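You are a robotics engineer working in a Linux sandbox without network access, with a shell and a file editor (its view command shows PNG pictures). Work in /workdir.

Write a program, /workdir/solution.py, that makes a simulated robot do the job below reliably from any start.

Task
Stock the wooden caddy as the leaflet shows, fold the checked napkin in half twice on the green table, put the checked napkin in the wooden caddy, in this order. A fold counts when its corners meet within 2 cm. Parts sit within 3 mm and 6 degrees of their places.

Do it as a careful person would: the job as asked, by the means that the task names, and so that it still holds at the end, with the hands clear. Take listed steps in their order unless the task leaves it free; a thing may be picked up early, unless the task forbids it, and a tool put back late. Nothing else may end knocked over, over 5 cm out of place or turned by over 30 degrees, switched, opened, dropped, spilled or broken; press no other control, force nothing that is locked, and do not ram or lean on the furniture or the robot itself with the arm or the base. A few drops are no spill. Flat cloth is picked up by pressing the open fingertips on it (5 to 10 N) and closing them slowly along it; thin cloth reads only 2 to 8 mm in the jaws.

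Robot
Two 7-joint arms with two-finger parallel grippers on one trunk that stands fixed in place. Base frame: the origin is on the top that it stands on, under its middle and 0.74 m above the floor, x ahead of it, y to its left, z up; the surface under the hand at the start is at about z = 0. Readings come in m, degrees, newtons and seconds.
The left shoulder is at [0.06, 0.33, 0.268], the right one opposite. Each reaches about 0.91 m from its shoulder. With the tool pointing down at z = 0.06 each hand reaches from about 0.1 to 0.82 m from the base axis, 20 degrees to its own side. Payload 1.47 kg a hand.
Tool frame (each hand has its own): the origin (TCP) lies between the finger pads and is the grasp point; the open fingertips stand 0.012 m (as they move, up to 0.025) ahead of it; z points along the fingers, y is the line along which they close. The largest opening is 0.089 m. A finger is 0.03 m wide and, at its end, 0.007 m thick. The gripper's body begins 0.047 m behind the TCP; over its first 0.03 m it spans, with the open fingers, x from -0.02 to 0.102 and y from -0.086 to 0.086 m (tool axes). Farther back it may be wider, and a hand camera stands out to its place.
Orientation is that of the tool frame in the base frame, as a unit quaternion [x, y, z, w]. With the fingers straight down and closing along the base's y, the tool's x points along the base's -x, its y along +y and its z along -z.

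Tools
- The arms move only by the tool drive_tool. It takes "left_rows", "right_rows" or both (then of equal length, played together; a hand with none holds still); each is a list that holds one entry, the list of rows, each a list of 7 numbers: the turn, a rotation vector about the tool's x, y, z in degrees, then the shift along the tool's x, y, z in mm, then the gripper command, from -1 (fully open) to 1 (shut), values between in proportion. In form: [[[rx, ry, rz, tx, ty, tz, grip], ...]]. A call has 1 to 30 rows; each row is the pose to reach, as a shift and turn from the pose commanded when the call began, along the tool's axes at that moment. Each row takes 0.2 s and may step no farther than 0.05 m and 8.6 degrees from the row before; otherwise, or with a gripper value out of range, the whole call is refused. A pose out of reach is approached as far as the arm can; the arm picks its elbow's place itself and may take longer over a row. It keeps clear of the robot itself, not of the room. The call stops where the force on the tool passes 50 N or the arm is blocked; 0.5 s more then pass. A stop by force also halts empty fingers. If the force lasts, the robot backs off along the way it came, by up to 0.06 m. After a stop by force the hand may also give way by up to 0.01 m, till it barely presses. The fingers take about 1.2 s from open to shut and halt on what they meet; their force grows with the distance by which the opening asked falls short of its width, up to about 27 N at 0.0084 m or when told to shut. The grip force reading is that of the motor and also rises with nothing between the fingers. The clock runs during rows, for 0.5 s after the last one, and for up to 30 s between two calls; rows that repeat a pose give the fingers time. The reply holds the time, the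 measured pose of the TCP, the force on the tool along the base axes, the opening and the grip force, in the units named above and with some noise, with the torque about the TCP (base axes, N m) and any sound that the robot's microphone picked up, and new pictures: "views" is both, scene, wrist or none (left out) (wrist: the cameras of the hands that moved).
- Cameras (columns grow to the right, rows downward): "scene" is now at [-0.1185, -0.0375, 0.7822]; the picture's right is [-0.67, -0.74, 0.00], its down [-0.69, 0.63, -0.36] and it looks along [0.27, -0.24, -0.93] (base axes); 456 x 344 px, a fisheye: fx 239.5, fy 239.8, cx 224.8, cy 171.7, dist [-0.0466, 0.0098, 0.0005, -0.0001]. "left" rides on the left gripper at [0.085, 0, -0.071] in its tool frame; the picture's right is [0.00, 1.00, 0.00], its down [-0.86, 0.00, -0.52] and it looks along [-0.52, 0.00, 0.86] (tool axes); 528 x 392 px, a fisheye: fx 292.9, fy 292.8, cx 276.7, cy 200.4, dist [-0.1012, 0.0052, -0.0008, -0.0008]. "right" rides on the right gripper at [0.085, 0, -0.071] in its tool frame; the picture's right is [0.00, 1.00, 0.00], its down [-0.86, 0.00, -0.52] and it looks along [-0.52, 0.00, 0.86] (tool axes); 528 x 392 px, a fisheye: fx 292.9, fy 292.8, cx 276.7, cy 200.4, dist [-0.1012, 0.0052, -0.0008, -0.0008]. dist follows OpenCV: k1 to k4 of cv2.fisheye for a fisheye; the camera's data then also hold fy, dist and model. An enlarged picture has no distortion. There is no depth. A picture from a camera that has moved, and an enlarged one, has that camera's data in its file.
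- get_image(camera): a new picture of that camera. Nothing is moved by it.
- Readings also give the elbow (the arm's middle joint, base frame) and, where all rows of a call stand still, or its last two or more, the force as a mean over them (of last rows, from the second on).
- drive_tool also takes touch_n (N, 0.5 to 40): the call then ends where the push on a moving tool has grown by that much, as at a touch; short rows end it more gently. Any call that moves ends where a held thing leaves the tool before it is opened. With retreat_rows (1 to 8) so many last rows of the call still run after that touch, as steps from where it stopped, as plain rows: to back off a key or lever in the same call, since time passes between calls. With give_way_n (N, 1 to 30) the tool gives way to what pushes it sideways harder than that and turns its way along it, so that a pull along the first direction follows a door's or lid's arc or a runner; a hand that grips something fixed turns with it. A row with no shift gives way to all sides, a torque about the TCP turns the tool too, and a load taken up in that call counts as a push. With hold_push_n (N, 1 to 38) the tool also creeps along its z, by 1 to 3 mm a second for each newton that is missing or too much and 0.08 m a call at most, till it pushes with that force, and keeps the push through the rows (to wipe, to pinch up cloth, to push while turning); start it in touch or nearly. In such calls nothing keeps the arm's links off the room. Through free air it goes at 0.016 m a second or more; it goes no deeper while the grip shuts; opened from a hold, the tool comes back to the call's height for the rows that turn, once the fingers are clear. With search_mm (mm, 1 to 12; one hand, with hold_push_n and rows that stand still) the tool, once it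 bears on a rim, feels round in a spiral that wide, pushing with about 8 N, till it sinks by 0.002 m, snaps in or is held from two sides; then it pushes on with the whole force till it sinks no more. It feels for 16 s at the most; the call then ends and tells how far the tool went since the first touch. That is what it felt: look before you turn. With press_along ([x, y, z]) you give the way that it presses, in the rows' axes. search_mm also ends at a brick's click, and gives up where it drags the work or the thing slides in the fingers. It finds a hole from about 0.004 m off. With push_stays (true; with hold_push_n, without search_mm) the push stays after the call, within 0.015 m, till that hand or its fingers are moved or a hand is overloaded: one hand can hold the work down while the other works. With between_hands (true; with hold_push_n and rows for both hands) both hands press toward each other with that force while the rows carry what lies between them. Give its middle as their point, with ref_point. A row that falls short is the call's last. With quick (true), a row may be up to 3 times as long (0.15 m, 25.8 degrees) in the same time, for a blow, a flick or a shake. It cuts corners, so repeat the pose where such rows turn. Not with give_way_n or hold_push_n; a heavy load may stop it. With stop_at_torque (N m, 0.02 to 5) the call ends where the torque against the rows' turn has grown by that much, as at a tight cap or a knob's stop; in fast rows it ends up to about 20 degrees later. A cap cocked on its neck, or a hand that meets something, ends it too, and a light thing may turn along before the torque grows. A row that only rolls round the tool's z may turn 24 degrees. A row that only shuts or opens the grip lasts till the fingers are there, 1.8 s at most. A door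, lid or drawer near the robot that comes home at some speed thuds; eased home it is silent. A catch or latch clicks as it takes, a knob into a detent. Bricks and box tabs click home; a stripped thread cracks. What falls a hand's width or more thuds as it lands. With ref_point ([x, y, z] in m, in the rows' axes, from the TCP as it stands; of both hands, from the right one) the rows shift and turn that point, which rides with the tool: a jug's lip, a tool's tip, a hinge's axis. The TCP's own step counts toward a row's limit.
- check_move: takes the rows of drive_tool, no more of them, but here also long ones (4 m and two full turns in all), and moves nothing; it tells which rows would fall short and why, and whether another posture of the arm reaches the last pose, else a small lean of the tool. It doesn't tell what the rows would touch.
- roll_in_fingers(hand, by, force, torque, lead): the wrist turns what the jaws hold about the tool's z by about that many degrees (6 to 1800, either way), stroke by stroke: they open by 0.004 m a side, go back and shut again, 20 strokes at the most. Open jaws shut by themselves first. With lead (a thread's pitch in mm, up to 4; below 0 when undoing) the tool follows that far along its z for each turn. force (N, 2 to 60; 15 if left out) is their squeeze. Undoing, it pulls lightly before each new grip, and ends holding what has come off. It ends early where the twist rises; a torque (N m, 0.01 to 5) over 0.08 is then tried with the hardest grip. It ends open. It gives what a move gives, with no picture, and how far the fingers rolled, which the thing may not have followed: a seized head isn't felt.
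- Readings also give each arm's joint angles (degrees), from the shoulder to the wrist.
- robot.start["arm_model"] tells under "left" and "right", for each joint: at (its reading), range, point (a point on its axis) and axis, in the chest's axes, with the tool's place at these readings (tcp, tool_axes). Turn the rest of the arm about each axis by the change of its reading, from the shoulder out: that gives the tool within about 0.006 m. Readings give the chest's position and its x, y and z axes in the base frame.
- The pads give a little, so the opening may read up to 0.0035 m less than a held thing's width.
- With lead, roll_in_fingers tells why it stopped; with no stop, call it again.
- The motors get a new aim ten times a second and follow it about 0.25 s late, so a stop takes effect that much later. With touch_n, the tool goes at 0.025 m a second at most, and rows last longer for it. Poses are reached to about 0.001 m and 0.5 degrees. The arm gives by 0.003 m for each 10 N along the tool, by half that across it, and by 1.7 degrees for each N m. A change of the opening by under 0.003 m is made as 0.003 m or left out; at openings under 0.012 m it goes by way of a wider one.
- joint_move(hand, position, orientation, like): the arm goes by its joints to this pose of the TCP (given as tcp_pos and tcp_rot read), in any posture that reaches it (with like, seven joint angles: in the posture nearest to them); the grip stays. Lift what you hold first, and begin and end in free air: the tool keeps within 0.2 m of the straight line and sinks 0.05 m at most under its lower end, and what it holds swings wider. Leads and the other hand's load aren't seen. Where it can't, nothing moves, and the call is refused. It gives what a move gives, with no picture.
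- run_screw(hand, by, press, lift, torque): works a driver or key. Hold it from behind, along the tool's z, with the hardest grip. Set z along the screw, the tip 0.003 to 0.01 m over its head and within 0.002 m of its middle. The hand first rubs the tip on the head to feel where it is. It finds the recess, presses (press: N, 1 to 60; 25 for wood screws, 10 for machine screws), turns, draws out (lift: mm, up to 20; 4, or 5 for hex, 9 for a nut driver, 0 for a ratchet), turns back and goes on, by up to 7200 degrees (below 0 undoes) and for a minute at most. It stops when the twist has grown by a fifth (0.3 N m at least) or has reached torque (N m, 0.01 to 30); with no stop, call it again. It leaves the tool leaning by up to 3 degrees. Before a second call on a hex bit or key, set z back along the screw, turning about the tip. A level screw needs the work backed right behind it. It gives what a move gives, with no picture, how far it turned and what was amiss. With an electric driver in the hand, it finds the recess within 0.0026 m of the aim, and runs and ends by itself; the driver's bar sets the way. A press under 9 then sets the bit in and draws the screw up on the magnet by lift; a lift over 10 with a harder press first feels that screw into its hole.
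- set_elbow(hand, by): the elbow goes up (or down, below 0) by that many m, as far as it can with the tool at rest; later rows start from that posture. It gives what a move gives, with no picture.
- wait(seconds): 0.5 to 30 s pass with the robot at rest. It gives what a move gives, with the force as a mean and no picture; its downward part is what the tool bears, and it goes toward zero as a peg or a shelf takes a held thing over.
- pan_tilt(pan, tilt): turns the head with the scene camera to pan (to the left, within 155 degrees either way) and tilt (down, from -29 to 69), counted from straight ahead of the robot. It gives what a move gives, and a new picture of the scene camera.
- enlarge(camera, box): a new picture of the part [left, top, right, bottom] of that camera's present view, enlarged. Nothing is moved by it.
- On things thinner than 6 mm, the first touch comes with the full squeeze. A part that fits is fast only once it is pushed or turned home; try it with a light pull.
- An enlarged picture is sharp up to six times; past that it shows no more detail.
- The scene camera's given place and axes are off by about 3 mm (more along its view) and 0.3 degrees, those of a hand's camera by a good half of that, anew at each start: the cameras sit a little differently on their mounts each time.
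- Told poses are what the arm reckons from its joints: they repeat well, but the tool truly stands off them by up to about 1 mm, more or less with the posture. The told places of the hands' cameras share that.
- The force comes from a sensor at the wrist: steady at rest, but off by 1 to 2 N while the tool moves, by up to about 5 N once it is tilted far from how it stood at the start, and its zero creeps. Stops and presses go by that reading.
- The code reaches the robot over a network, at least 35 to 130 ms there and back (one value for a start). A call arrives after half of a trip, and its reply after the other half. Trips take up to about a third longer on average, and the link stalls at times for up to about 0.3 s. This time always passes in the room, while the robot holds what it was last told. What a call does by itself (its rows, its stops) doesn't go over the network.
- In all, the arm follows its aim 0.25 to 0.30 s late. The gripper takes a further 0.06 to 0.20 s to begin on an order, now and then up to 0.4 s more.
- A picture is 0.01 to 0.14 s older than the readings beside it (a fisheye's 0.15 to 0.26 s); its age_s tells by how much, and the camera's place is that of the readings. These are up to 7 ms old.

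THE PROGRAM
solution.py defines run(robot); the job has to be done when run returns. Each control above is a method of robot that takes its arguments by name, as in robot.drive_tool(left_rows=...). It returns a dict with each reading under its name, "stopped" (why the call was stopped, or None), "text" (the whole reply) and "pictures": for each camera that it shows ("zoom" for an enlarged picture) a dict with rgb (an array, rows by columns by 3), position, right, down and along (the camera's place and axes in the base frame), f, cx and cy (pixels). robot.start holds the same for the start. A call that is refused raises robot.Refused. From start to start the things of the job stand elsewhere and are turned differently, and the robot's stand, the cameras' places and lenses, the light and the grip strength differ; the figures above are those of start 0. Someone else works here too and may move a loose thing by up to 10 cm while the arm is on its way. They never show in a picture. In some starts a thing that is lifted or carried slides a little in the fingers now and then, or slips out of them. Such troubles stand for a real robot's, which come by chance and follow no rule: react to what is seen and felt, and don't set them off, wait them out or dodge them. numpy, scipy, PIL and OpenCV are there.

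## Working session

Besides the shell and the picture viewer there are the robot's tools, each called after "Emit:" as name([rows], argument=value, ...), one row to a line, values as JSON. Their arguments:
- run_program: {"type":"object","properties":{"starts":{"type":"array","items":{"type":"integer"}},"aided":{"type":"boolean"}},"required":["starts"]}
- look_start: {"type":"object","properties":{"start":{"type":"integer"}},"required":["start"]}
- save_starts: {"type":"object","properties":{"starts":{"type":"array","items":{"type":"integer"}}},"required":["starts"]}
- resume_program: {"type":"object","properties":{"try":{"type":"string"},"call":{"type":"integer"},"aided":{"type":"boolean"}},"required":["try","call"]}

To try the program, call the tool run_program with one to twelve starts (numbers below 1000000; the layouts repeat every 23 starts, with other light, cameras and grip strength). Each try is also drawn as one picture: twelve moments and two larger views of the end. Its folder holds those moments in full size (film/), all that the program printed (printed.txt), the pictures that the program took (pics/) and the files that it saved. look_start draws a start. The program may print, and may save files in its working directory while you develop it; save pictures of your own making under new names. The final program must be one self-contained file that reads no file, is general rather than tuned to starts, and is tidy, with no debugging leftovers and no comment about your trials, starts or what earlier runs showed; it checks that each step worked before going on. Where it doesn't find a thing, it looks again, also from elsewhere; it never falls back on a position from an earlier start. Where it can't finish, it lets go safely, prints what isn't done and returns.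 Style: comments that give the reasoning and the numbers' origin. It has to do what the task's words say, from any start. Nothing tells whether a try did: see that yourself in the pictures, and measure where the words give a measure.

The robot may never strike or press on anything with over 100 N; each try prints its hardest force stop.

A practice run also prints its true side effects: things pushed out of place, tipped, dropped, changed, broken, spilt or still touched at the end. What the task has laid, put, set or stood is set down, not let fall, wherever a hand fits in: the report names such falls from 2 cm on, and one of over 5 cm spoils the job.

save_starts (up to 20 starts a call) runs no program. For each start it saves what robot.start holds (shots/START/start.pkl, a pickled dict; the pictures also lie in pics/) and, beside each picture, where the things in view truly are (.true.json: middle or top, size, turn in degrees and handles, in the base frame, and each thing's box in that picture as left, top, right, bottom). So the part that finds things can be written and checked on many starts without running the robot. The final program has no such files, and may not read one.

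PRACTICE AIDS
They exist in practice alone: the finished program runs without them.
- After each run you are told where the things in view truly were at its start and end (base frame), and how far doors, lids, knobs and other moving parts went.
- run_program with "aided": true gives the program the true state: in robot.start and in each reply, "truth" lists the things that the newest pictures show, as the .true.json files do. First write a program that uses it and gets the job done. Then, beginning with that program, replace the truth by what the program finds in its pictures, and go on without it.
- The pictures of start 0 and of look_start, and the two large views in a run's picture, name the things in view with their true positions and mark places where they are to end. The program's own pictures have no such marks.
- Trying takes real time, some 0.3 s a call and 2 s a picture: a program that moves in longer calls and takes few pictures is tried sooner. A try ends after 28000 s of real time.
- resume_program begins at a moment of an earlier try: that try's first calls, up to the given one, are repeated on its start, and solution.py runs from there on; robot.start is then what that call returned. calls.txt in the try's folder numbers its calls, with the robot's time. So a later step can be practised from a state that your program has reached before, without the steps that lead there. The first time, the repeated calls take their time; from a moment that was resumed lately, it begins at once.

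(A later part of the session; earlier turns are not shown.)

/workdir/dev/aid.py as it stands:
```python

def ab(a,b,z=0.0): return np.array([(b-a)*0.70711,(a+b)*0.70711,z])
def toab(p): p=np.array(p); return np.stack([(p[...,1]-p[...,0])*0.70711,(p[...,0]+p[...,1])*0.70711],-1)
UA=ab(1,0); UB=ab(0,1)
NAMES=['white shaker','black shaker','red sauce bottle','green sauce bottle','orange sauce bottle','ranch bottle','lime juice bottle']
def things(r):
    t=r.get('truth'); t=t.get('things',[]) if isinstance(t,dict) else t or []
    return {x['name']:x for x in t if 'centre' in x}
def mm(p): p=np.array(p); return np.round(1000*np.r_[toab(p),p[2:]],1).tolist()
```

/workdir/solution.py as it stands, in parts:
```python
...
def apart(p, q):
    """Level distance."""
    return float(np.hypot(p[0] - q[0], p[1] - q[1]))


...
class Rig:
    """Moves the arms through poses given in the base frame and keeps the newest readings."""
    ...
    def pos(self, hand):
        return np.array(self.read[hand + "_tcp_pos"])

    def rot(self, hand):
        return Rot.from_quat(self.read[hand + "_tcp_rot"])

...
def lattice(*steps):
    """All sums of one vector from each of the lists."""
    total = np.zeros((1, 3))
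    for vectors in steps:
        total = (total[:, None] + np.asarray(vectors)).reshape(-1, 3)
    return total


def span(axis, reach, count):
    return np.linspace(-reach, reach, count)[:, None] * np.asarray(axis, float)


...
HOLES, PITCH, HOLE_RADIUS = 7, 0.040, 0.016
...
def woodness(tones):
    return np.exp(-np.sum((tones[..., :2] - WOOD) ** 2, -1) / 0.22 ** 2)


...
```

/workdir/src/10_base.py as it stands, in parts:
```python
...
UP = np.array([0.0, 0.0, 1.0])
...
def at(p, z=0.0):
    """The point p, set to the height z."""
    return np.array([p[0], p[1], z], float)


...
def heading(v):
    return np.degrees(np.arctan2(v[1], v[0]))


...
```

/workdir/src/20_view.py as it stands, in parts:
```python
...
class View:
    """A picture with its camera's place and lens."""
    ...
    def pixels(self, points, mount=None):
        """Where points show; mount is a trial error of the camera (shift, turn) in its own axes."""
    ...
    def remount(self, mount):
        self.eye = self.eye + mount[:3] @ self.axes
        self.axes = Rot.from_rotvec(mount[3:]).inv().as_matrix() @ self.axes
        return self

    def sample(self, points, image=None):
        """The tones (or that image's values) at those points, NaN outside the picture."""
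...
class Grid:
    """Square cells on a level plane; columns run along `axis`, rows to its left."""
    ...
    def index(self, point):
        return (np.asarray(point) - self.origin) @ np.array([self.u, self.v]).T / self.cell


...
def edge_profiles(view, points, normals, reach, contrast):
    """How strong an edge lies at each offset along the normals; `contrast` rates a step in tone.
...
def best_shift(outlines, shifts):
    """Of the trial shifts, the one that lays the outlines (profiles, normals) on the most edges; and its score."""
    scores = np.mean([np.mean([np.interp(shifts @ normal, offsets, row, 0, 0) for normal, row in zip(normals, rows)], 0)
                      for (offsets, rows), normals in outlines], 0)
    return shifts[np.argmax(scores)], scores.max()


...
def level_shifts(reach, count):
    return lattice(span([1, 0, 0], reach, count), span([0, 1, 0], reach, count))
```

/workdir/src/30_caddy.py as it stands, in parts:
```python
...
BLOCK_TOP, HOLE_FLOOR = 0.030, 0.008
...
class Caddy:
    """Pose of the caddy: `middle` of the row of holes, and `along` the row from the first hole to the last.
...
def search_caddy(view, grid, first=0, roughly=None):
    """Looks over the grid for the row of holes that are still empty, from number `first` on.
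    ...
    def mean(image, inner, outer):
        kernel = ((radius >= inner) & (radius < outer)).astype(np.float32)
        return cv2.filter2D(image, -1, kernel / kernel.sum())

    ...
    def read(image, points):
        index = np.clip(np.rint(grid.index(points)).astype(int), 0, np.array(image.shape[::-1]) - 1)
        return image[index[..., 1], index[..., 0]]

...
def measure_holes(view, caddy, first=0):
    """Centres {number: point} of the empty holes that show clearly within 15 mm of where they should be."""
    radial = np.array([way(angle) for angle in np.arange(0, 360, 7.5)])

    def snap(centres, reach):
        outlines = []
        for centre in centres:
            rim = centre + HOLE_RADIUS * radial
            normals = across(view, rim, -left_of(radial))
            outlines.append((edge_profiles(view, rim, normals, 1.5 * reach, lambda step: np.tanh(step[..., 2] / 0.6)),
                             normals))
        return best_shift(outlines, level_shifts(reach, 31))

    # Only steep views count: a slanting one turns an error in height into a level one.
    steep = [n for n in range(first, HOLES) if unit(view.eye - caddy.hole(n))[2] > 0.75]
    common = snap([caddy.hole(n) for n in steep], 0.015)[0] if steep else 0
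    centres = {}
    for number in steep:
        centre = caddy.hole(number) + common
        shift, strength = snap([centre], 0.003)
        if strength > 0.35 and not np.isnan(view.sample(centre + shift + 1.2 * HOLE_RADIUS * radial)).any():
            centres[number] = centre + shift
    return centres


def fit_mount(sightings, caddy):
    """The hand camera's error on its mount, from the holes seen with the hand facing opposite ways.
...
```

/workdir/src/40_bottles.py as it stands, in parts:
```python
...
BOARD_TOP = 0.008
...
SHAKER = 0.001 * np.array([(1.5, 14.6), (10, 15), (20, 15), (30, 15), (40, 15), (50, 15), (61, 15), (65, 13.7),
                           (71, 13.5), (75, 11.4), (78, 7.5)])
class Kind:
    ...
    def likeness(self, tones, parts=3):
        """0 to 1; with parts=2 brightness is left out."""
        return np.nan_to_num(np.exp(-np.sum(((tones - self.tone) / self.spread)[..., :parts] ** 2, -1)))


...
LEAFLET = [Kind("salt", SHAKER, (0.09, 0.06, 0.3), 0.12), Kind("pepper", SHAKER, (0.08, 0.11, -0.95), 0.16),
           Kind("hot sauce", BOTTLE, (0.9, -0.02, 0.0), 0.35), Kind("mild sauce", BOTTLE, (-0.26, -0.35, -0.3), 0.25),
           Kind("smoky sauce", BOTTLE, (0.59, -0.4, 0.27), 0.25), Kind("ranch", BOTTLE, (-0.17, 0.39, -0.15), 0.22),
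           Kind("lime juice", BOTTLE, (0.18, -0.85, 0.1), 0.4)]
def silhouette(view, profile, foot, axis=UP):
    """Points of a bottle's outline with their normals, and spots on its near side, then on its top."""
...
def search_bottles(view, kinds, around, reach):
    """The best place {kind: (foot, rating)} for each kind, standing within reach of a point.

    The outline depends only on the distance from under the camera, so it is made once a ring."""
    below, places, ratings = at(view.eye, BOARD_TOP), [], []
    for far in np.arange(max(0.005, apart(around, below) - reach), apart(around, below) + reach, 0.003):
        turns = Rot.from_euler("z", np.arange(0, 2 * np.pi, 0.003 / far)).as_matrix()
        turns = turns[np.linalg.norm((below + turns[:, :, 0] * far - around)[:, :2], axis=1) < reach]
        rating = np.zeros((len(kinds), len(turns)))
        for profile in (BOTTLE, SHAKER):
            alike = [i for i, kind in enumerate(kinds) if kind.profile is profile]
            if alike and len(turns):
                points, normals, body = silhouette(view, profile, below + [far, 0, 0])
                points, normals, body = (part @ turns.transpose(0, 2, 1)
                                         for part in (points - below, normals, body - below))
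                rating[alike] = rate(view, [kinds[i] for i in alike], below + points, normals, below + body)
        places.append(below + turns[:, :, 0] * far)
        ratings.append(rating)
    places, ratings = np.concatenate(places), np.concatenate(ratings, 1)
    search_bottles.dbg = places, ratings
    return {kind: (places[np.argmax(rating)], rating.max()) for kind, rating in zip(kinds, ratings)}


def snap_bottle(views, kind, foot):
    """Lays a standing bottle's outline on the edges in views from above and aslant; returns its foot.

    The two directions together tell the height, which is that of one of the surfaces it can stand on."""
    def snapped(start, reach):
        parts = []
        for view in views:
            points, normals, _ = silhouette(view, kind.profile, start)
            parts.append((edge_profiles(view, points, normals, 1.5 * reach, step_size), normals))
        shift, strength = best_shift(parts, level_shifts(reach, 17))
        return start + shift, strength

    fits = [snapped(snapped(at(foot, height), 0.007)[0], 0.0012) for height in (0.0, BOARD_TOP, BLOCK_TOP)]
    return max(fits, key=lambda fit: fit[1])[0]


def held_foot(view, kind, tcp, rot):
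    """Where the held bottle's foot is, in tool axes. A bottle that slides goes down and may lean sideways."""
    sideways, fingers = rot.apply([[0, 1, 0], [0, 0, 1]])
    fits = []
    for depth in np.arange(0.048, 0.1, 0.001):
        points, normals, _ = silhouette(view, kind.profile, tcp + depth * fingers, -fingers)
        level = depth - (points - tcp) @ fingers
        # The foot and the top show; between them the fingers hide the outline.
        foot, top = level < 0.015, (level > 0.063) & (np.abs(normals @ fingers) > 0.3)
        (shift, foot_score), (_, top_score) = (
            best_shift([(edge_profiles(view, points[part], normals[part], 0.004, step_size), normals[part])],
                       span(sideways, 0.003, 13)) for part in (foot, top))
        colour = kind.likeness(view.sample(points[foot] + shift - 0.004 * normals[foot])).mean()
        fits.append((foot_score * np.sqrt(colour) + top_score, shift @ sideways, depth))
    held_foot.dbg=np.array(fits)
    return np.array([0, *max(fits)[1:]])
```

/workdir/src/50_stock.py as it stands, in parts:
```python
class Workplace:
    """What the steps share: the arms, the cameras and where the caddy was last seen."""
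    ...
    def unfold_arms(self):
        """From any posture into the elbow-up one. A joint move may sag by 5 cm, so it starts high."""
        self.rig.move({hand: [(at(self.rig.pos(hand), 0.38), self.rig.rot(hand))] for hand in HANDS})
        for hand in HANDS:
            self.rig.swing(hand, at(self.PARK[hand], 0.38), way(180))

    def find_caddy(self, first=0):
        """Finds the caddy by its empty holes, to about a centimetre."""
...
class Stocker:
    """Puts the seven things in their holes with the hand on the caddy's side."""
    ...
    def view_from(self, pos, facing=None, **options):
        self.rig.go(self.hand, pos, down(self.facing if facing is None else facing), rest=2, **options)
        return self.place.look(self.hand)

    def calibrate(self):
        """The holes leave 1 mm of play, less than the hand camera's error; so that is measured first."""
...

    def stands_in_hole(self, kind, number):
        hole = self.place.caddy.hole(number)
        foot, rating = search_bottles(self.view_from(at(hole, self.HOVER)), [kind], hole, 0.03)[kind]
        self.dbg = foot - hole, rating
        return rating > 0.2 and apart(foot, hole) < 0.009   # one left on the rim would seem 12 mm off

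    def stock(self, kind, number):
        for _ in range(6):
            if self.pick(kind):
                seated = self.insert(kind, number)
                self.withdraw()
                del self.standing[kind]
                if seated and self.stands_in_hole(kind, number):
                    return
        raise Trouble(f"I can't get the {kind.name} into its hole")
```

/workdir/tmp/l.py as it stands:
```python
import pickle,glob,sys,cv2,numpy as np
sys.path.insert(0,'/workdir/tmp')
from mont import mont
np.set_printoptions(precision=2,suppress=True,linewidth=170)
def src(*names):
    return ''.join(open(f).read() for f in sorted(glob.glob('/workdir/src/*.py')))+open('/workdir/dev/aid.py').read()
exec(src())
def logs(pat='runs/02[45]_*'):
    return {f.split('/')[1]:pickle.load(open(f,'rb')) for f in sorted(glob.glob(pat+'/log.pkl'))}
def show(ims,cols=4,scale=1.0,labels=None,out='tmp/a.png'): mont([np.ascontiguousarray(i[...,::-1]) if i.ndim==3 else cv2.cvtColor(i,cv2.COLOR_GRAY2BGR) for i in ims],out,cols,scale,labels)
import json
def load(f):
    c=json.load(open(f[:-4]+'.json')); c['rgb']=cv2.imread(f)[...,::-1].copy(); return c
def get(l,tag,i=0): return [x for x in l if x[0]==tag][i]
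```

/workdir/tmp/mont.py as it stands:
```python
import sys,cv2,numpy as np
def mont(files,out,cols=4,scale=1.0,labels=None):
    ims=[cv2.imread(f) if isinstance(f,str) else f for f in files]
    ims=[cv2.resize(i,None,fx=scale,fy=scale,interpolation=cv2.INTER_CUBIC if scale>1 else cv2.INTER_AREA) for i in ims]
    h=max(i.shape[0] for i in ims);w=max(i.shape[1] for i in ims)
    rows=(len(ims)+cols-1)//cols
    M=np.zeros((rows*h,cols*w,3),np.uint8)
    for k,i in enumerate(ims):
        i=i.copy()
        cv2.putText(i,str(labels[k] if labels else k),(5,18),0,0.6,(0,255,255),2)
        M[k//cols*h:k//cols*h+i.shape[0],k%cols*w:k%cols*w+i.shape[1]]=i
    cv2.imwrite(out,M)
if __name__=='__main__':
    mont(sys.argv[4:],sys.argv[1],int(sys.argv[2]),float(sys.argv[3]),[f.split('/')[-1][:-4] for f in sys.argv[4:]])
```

View /workdir/tmp/a.png

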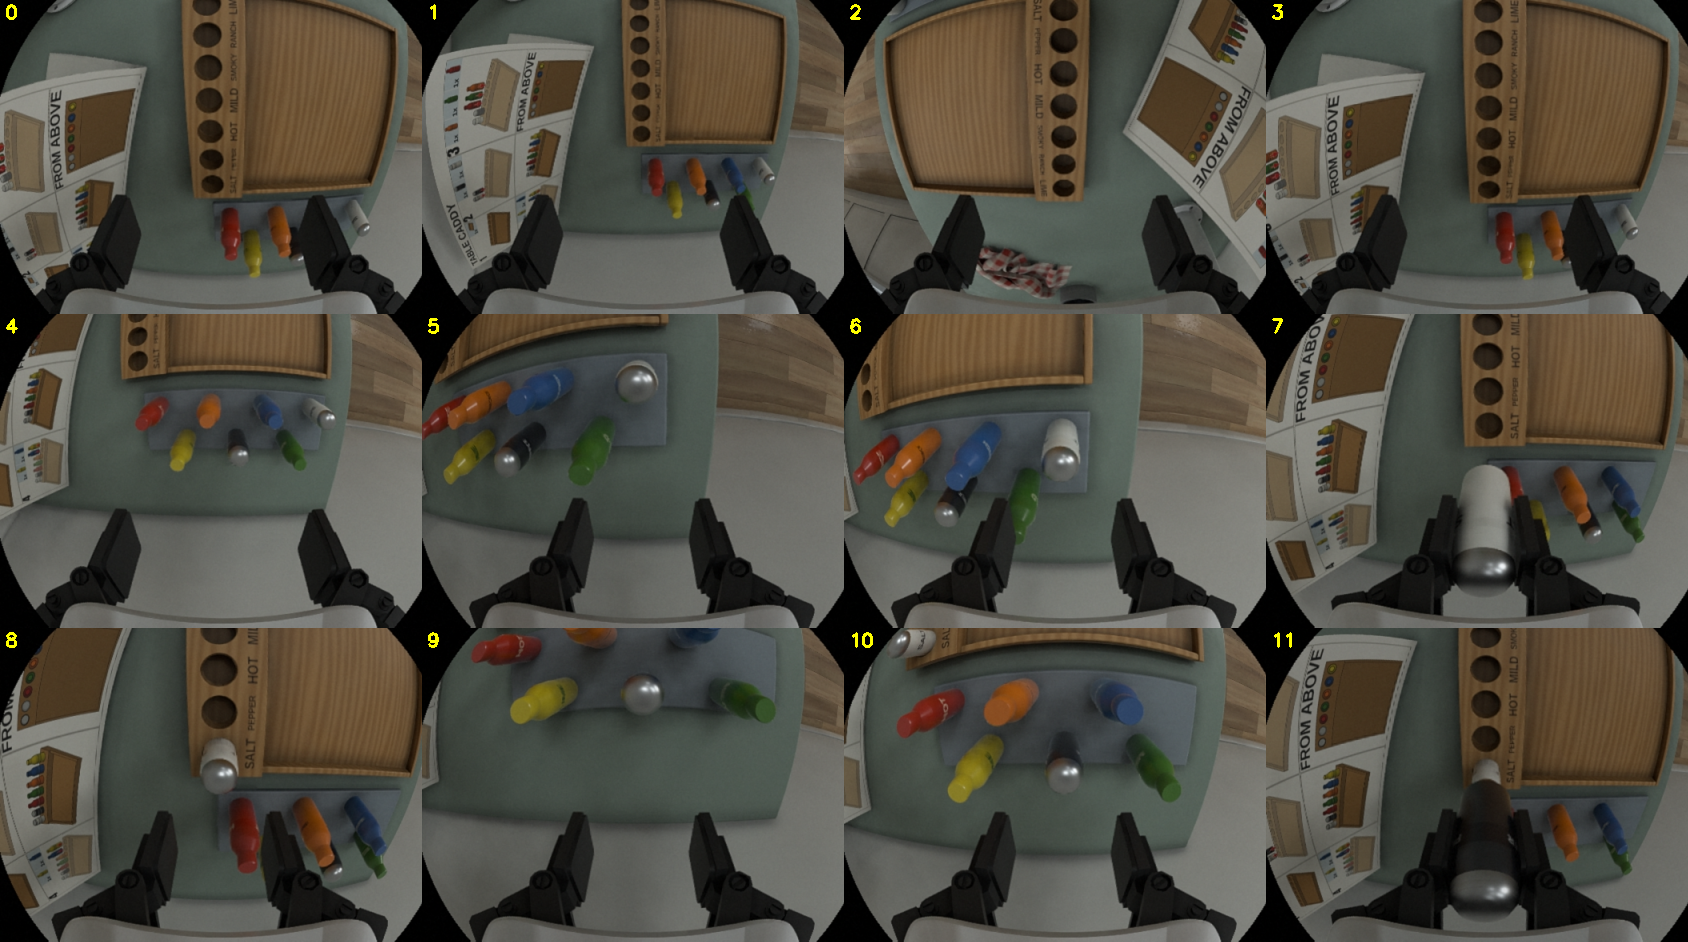

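```bash
cd /workdir && cat > tmp/t3.py <<'E'
exec(open('tmp/l.py').read())
L=logs('runs/026_*')
ims=[]
for n,l in L.items():
    o=3 if n.endswith('31') else 0
    for i in (9+o,10+o,12+o):
        c,p,t,x3,q=l[i]; v=View(p); T=t[NAMES[1]]; foot=at(T['centre'],T['foot_top_z'][0])
        print(n,i,mm(foot),T['foot_top_z'])
        uv=v.pixels(foot+0.04*UP); S=4
        M=np.array([[S,0,200-S*uv[0]],[0,S,220-S*uv[1]]]); im=cv2.warpAffine(np.clip(p['rgb']*1.5,0,255).astype(np.uint8),M,(400,440),flags=cv2.INTER_CUBIC)
        pts,nr,body=silhouette(v,SHAKER,foot)
        for u in v.pixels(pts): cv2.circle(im,tuple(np.rint(M@[*u,1]).astype(int)),1,(255,0,255),-1)
        ims.append(im)
show(ims,6,0.75)
E
python3 tmp/t3.py
```

```text
026_start31 12 [-772.9, 180.3, 8.0] [0.008, 0.087]
026_start31 13 [-772.9, 180.3, 8.0] [0.008, 0.087]
026_start31 15 [-600.3, 38.9, 8.0] [0.008, 0.087]
026_start36 9 [-772.9, 180.3, 8.0] [0.008, 0.087]
026_start36 10 [-772.9, 180.3, 8.0] [0.008, 0.087]
026_start36 12 [-599.6, 38.2, 8.0] [0.008, 0.087]
026_start38 9 [-772.9, 180.3, 8.0] [0.008, 0.087]
026_start38 10 [-772.9, 180.3, 8.0] [0.008, 0.087]
026_start38 12 [-600.3, 38.9, 8.0] [0.008, 0.087]
026_start40 9 [-772.9, 180.3, 8.0] [0.008, 0.087]
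026_start40 10 [-772.9, 180.3, 8.0] [0.008, 0.087]
026_start40 12 [-599.6, 38.2, 8.0] [0.008, 0.087]
```

View /workdir/tmp/a.png

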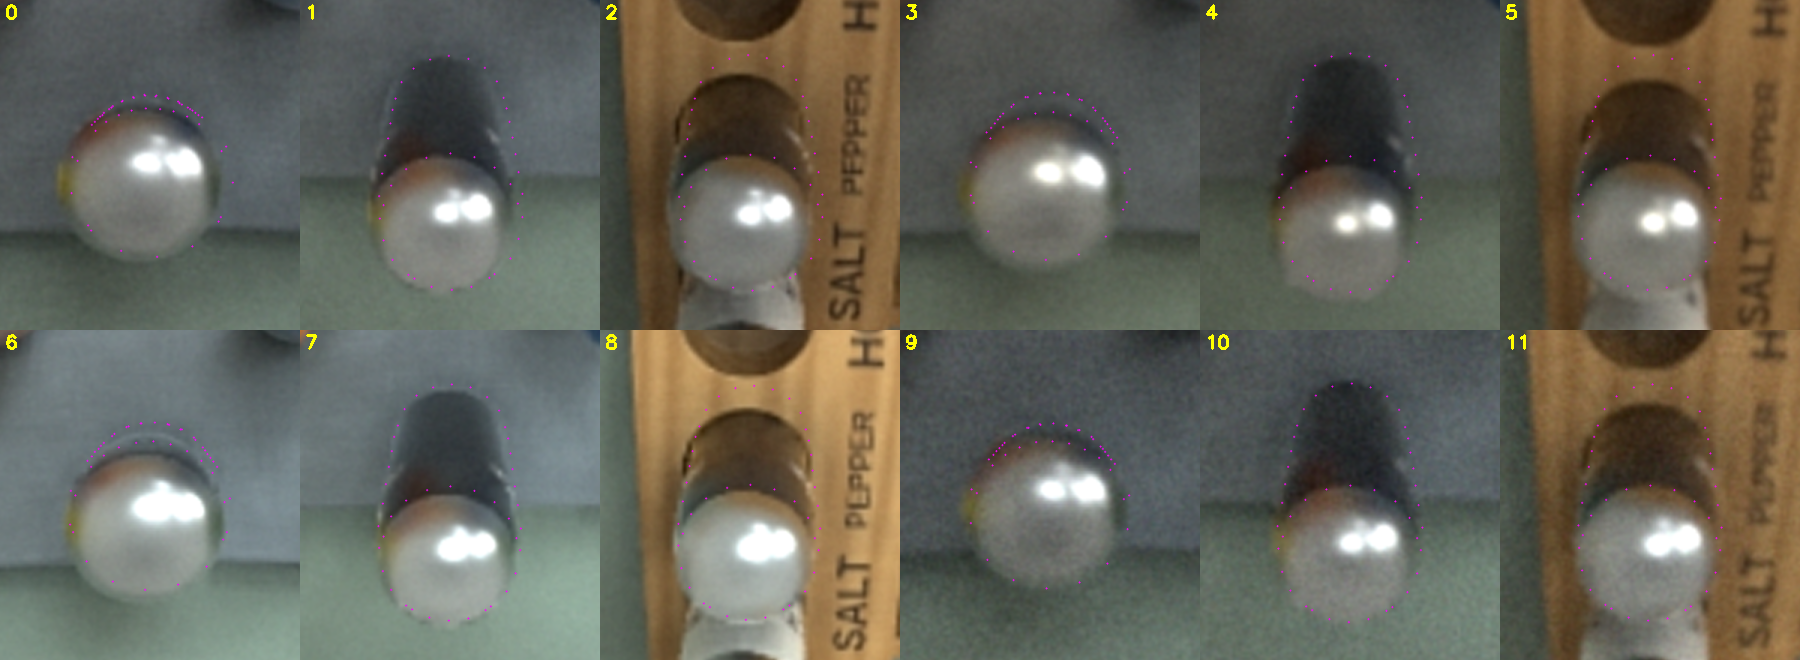

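```bash
cd /workdir && python3 - <<'E'
import re
p='src/40_bottles.py'; s=open(p).read()
i=s.index('def snap_bottle'); j=s.index('def held_foot')
s=s[:i]+'''def snap_bottle(views, kind, foot, reach=0.007, above=0.0):
    """Lays a standing bottle's outline, from the height `above` up, on the edges; returns its foot and the fit."""
    for reach in (reach, reach / 6):
        parts = []
        for view in views:
            points, normals, _ = silhouette(view, kind.profile, foot)
            points, normals = points[points[:, 2] > above], normals[points[:, 2] > above]
            parts.append((edge_profiles(view, points, normals, 1.5 * reach, step_size), normals))
        shift, strength = best_shift(parts, level_shifts(reach, 17))
        foot = foot + shift
    return foot, strength


'''+s[j:]
open(p,'w').write(s)
E
cat > tmp/t3.py <<'E'
exec(open('tmp/l.py').read())
L=logs('runs/026_*')
for n,l in L.items():
    o=3 if n.endswith('31') else 0
    cad=Caddy(ab(-0.5196,0.038),UA)
    sg=[(View(l[i+o][1]),measure_holes(View(l[i+o][1]),cad)) for i in (2,3)]
    mo=fit_mount(sg,cad)
    for k,(i,j,h) in enumerate([(5,6,8),(9,10,12)]):
        V=[View(l[x+o][1]).remount(mo) for x in (i,j,h)]; T=l[j+o][2][NAMES[k]]; foot=at(T['centre'],T['foot_top_z'][0])
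        s=f'{n[-2:]} {k}'
        for z in (0,0.008,0.03):
            f,q=snap_bottle(V[:2],LEAFLET[k],at(foot,z)); s+=f' {mm(f-foot)} {q:.2f}'
        f,q=snap_bottle(V[:1],LEAFLET[k],foot); s+=f' top {mm(f-foot)[:2]} {q:.2f}'
        for m in (k,k+1):
            hole=at(cad.hole(m),HOLE_FLOOR); f,q=snap_bottle(V[2:],LEAFLET[k],hole,0.004,BLOCK_TOP+0.005); s+=f' | {mm(f-hole)[:2]} {q:.2f}'
        print(s)
l=L['026_start31']; 
for i in (2,3): print(measure_holes(View(l[i][1]),cad).keys())
c=search_caddy(View(l[1][1]),Grid([0.35, 0, BLOCK_TOP], (0.55, 0.8), 0.002)) or search_caddy(View(l[0][1]),Grid([0.35, 0, BLOCK_TOP], (0.55, 0.8), 0.002)); print(mm(c.middle),heading(c.along))
for i in (2,3): print(measure_holes(View(l[i][1]),c).keys())
E
python3 tmp/t3.py
```

```text
31 0 [-5.8, 0.0, -8.0] 0.52 [-1.1, -0.3, 0.0] 0.63 [-0.1, -0.3, 22.0] 0.47 top [-0.9, -0.3] 0.66 | [-0.9, 0.0] 0.72 | [4.0, -1.8] 0.51
31 1 [-5.3, -2.0, -8.0] 0.49 [-1.6, -1.0, 0.0] 0.47 [-3.7, -2.5, 22.0] 0.35 top [-4.6, -2.4] 0.56 | [-1.8, -0.8] 0.62 | [4.7, -1.9] 0.54
36 0 [-1.5, 0.7, -8.0] 0.49 [-0.8, 0.8, 0.0] 0.59 [0.2, 1.0, 22.0] 0.45 top [-0.8, 0.8] 0.61 | [-2.5, 0.0] 0.69 | [3.9, -1.1] 0.49
36 1 [-5.1, -1.1, -8.0] 0.47 [-2.3, -0.6, 0.0] 0.43 [-5.3, -0.1, 22.0] 0.31 top [-7.6, -1.2] 0.45 | [-1.5, 0.5] 0.62 | [4.9, 0.1] 0.53
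38 0 [-6.2, 0.4, -8.0] 0.46 [-0.7, 2.0, 0.0] 0.61 [0.6, 2.1, 22.0] 0.44 top [-0.6, 2.1] 0.64 | [-0.6, 1.6] 0.70 | [4.5, -0.2] 0.50
38 1 [-5.2, 1.2, -8.0] 0.45 [-1.8, 1.3, 0.0] 0.45 [-4.6, 1.3, 22.0] 0.29 top [-7.3, -0.9] 0.45 | [-1.8, 1.8] 0.62 | [4.6, 0.6] 0.51
40 0 [-5.3, 1.8, -8.0] 0.46 [-0.1, 1.1, 0.0] 0.55 [1.1, 0.9, 22.0] 0.43 top [0.2, 1.0] 0.58 | [-1.6, 0.2] 0.67 | [5.4, -0.4] 0.53
40 1 [-3.9, -0.6, -8.0] 0.47 [-0.5, 0.1, 0.0] 0.46 [-3.3, -1.6, 22.0] 0.33 top [-3.8, -0.9] 0.52 | [-0.5, 1.0] 0.62 | [5.0, 0.5] 0.53
dict_keys([0, 1, 2, 3, 4, 5, 6])
dict_keys([0, 1, 2, 3, 4, 5])
[-529.1, 51.6, 30.0] 134.0
dict_keys([0, 1, 2, 6])
dict_keys([])
```

```bash
cd /workdir && python3 - <<'E'
p='src/40_bottles.py'; s=open(p).read()
i=s.index('def snap_bottle'); j=s.index('def held_foot')
s=s[:i]+'''def snap_bottle(views, kind, foot):
    """Lays a standing bottle's outline on the edges in views from above and aslant; returns its foot.

    The two directions together tell the height, which is that of one of the surfaces it can stand on."""
    fits = []
    for height, odds in ((0.0, 1.0), (BOARD_TOP, 1.15), (BLOCK_TOP, 1.0)):    # in doubt it is still on the board
        spot = at(foot, height)
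        for reach in (0.007, 0.0012):
            parts = []
            for view in views:
                points, normals, _ = silhouette(view, kind.profile, spot)
                parts.append((edge_profiles(view, points, normals, 1.5 * reach, step_size), normals))
            shift, strength = best_shift(parts, level_shifts(reach, 17))
            spot = spot + shift
        fits.append((odds * strength, spot))
    return max(fits, key=lambda fit: fit[0])[1]


def top_shows(view, kind, foot):
    """Whether the thing's top is seen where it should be. The shakers' steel tops have the salt's tone."""
    spots = foot + kind.profile[-1, 0] * UP + level_shifts(0.004, 5)
    return (LEAFLET[0] if kind.profile is SHAKER else kind).likeness(view.sample(spots), 2).mean()


'''+s[j:]
open(p,'w').write(s)
p='src/30_caddy.py'; s=open(p).read()
s=s.replace('within 15 mm of','within half a pitch of').replace('for n in steep], 0.015)','for n in steep], 0.019)').replace('level_shifts(reach, 31)','level_shifts(reach, 39)')
open(p,'w').write(s)
E
cat > tmp/t3.py <<'E'
exec(open('tmp/l.py').read())
L=logs()
cad=Caddy(ab(-0.5196,0.038),UA)
ims=[]
for n,l in L.items():
    s=n[-2:]
    for tag in ('rim0','in3','in6','end'):
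        try: x=get(l,tag,-1)
        except: continue
        if tag!='end': continue
        v=View(x[1]); s+=f' {tag} {mm(x[3])}'+' '.join(f'{top_shows(v,K,at(cad.hole(k),HOLE_FLOOR)):.2f}' for k,K in enumerate(LEAFLET)); ims.append(x[1]['rgb'])
    print(s)
show(ims[:6],3,1)
E
python3 tmp/t3.py
```

```text
29 end [-500.2, 100.7, 240.8]0.94 0.73 0.96 0.35 0.12 0.51 0.75
30 end [-499.9, 100.8, 239.6]0.97 0.86 0.96 0.42 0.31 0.71 0.84
31 end [-499.3, 100.2, 240.3]0.71 0.71 0.03 0.38 0.43 0.59 0.75
32 end [-500.5, 101.3, 239.7]0.63 0.55 0.97 0.34 0.09 0.53 0.68
33 end [-500.0, 100.3, 240.2]0.57 0.73 0.98 0.42 0.13 0.51 0.83
34 end [-500.3, 101.0, 239.8]0.90 0.75 0.89 0.33 0.11 0.46 0.78
35 end [-500.8, 100.3, 239.8]0.95 0.77 0.94 0.32 0.05 0.48 0.72
36 end [-500.5, 100.7, 240.3]0.92 0.92 0.97 0.40 0.43 0.59 0.71
37 end [-500.7, 99.8, 240.2]0.95 0.91 0.94 0.49 0.14 0.53 0.80
38 end [-500.8, 99.6, 239.6]0.90 0.74 0.98 0.36 0.11 0.60 0.74
39 end [-500.1, 100.6, 239.1]0.81 0.61 0.95 0.33 0.10 0.56 0.67
40 end [-500.4, 100.6, 239.5]0.96 0.83 0.98 0.41 0.16 0.50 0.71
41 end [-500.8, 100.3, 239.9]0.88 0.66 0.93 0.41 0.11 0.47 0.60
42 end [-500.0, 101.0, 239.8]0.84 0.57 0.96 0.31 0.03 0.38 0.60
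```

View /workdir/tmp/a.png

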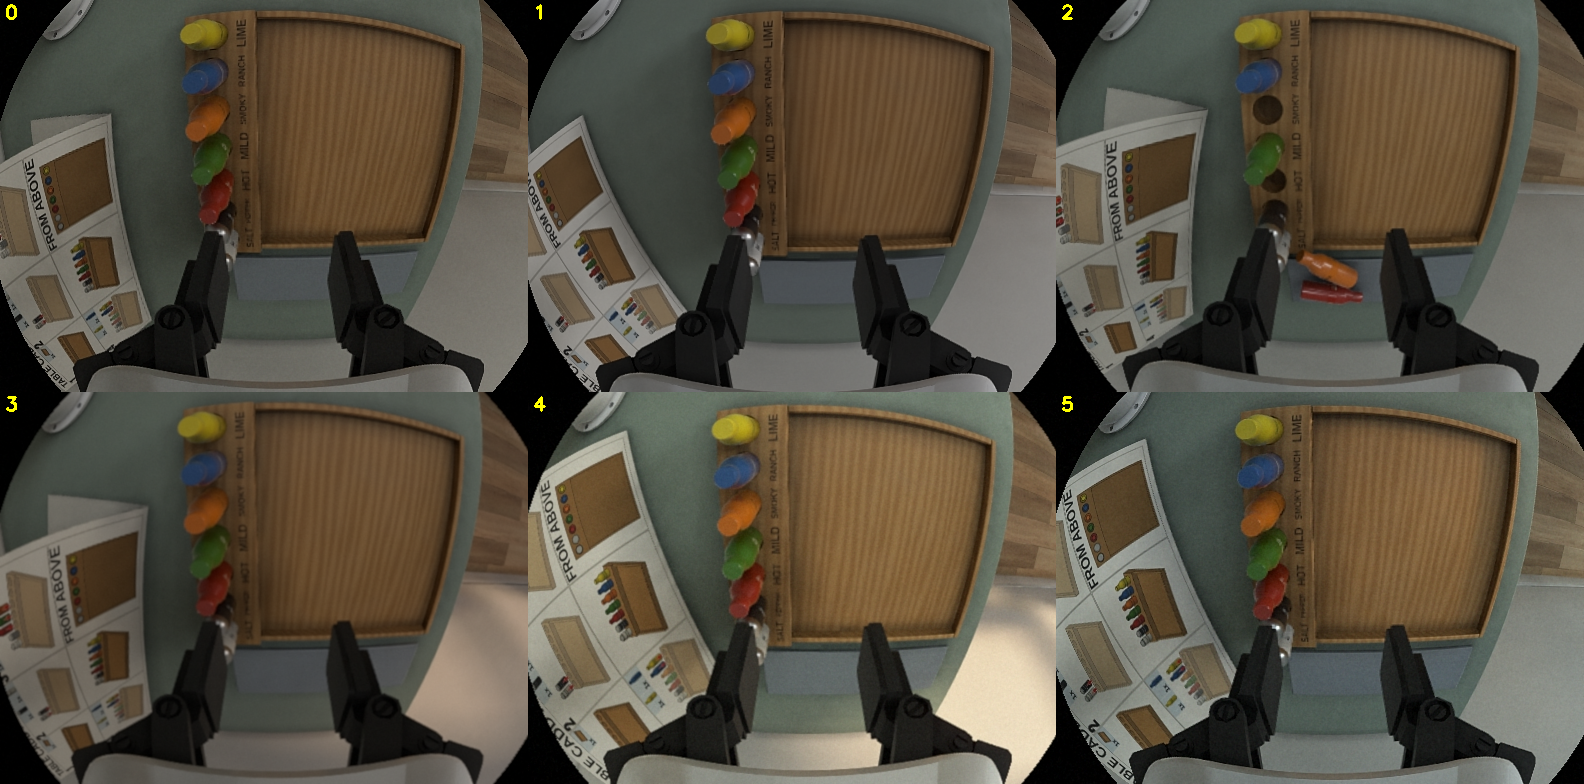

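```bash
cd /workdir && python3 - <<'E'
p='src/40_bottles.py'; s=open(p).read()
i=s.index('def top_shows'); j=s.index('def held_foot')
s=s[:i]+s[j:]
s=s.replace('    search_bottles.dbg = places, ratings\n','').replace('    held_foot.dbg=np.array(fits)\n','')
open(p,'w').write(s)
p='src/50_stock.py'; s=open(p).read()
i=s.index('    def stands_in_hole'); j=s.index('    def stock(')
s=s[:i]+'''    def stands_in_hole(self, kind, number):
        """From above, its top hides the hole's wooden floor, and the caddy is still where it was."""
        caddy = self.place.caddy
        hole = caddy.hole(number)
        view = self.view_from(at(hole, self.HOVER) + 0.07 * self.facing)
        top = view.sample(at(hole, HOLE_FLOOR + kind.profile[-1, 0]) + level_shifts(0.004, 5))
        block = view.sample(hole + lattice(span(caddy.front, 0.018, 2), span(caddy.along, 0.015, 2)))
        note('stands', woodness(top).mean(), woodness(block).mean(), len(measure_holes(view, caddy, number + 1)))
        return woodness(top).mean() < 0.3 < woodness(block).mean() and (
            number == HOLES - 1 or number + 1 in measure_holes(view, caddy, number + 1))

'''+s[j:]
open(p,'w').write(s)
E
cat >> dev/aid.py <<'E'
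NOTES=[]
def note(tag,*v): NOTES.append((tag,v))
E
cat > dev/e3.py <<'E'
import pickle
LOG=[]; TR={}
_call=Rig.call
def call(s,tool,**kw):
    r=_call(s,tool,**kw); TR.update(things(r))
    for c,p in (r.get('pictures') or {}).items(): LOG.append((c,p,things(r),s.pos('right'),s.rot('right').as_quat()))
    if 'search_mm' in kw: print('  search',[l for l in r['text'].split('\n') if 'went since' in l][0][-27:] if 'went since' in r['text'] else r['stopped'])
    elif r.get('stopped') and 'touch_n' not in kw: print('  stop',r['stopped'][:70])
    return r
Rig.call=call
def run(robot):
    w=Workplace(robot); w.unfold_arms(); w.find_caddy(); s=Stocker(w); s.calibrate()
    _loc=s.locate
    def loc(kind):
        f=_loc(kind); t=TR.get(NAMES[LEAFLET.index(kind)])
        if t and (apart(f,t['centre'])>0.003 or abs(f[2]-t['foot_top_z'][0])>0.003): print('  LOC',kind.name,mm(f-at(t['centre'],t['foot_top_z'][0])))
        return f
    s.locate=loc
    try:
        for k,K in enumerate(LEAFLET): s.stock(K,k)
    except Trouble as e: print('TROUBLE',e)
    print(*['%.1f/%.1f/%d'%v for t,v in NOTES if t=='stands'],len(LOG),w.rig.read['clock'])
    pickle.dump(LOG,open('log.pkl','wb'))
E
cat src/*.py dev/aid.py dev/e3.py > solution.py
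```

```text
(no output)
```

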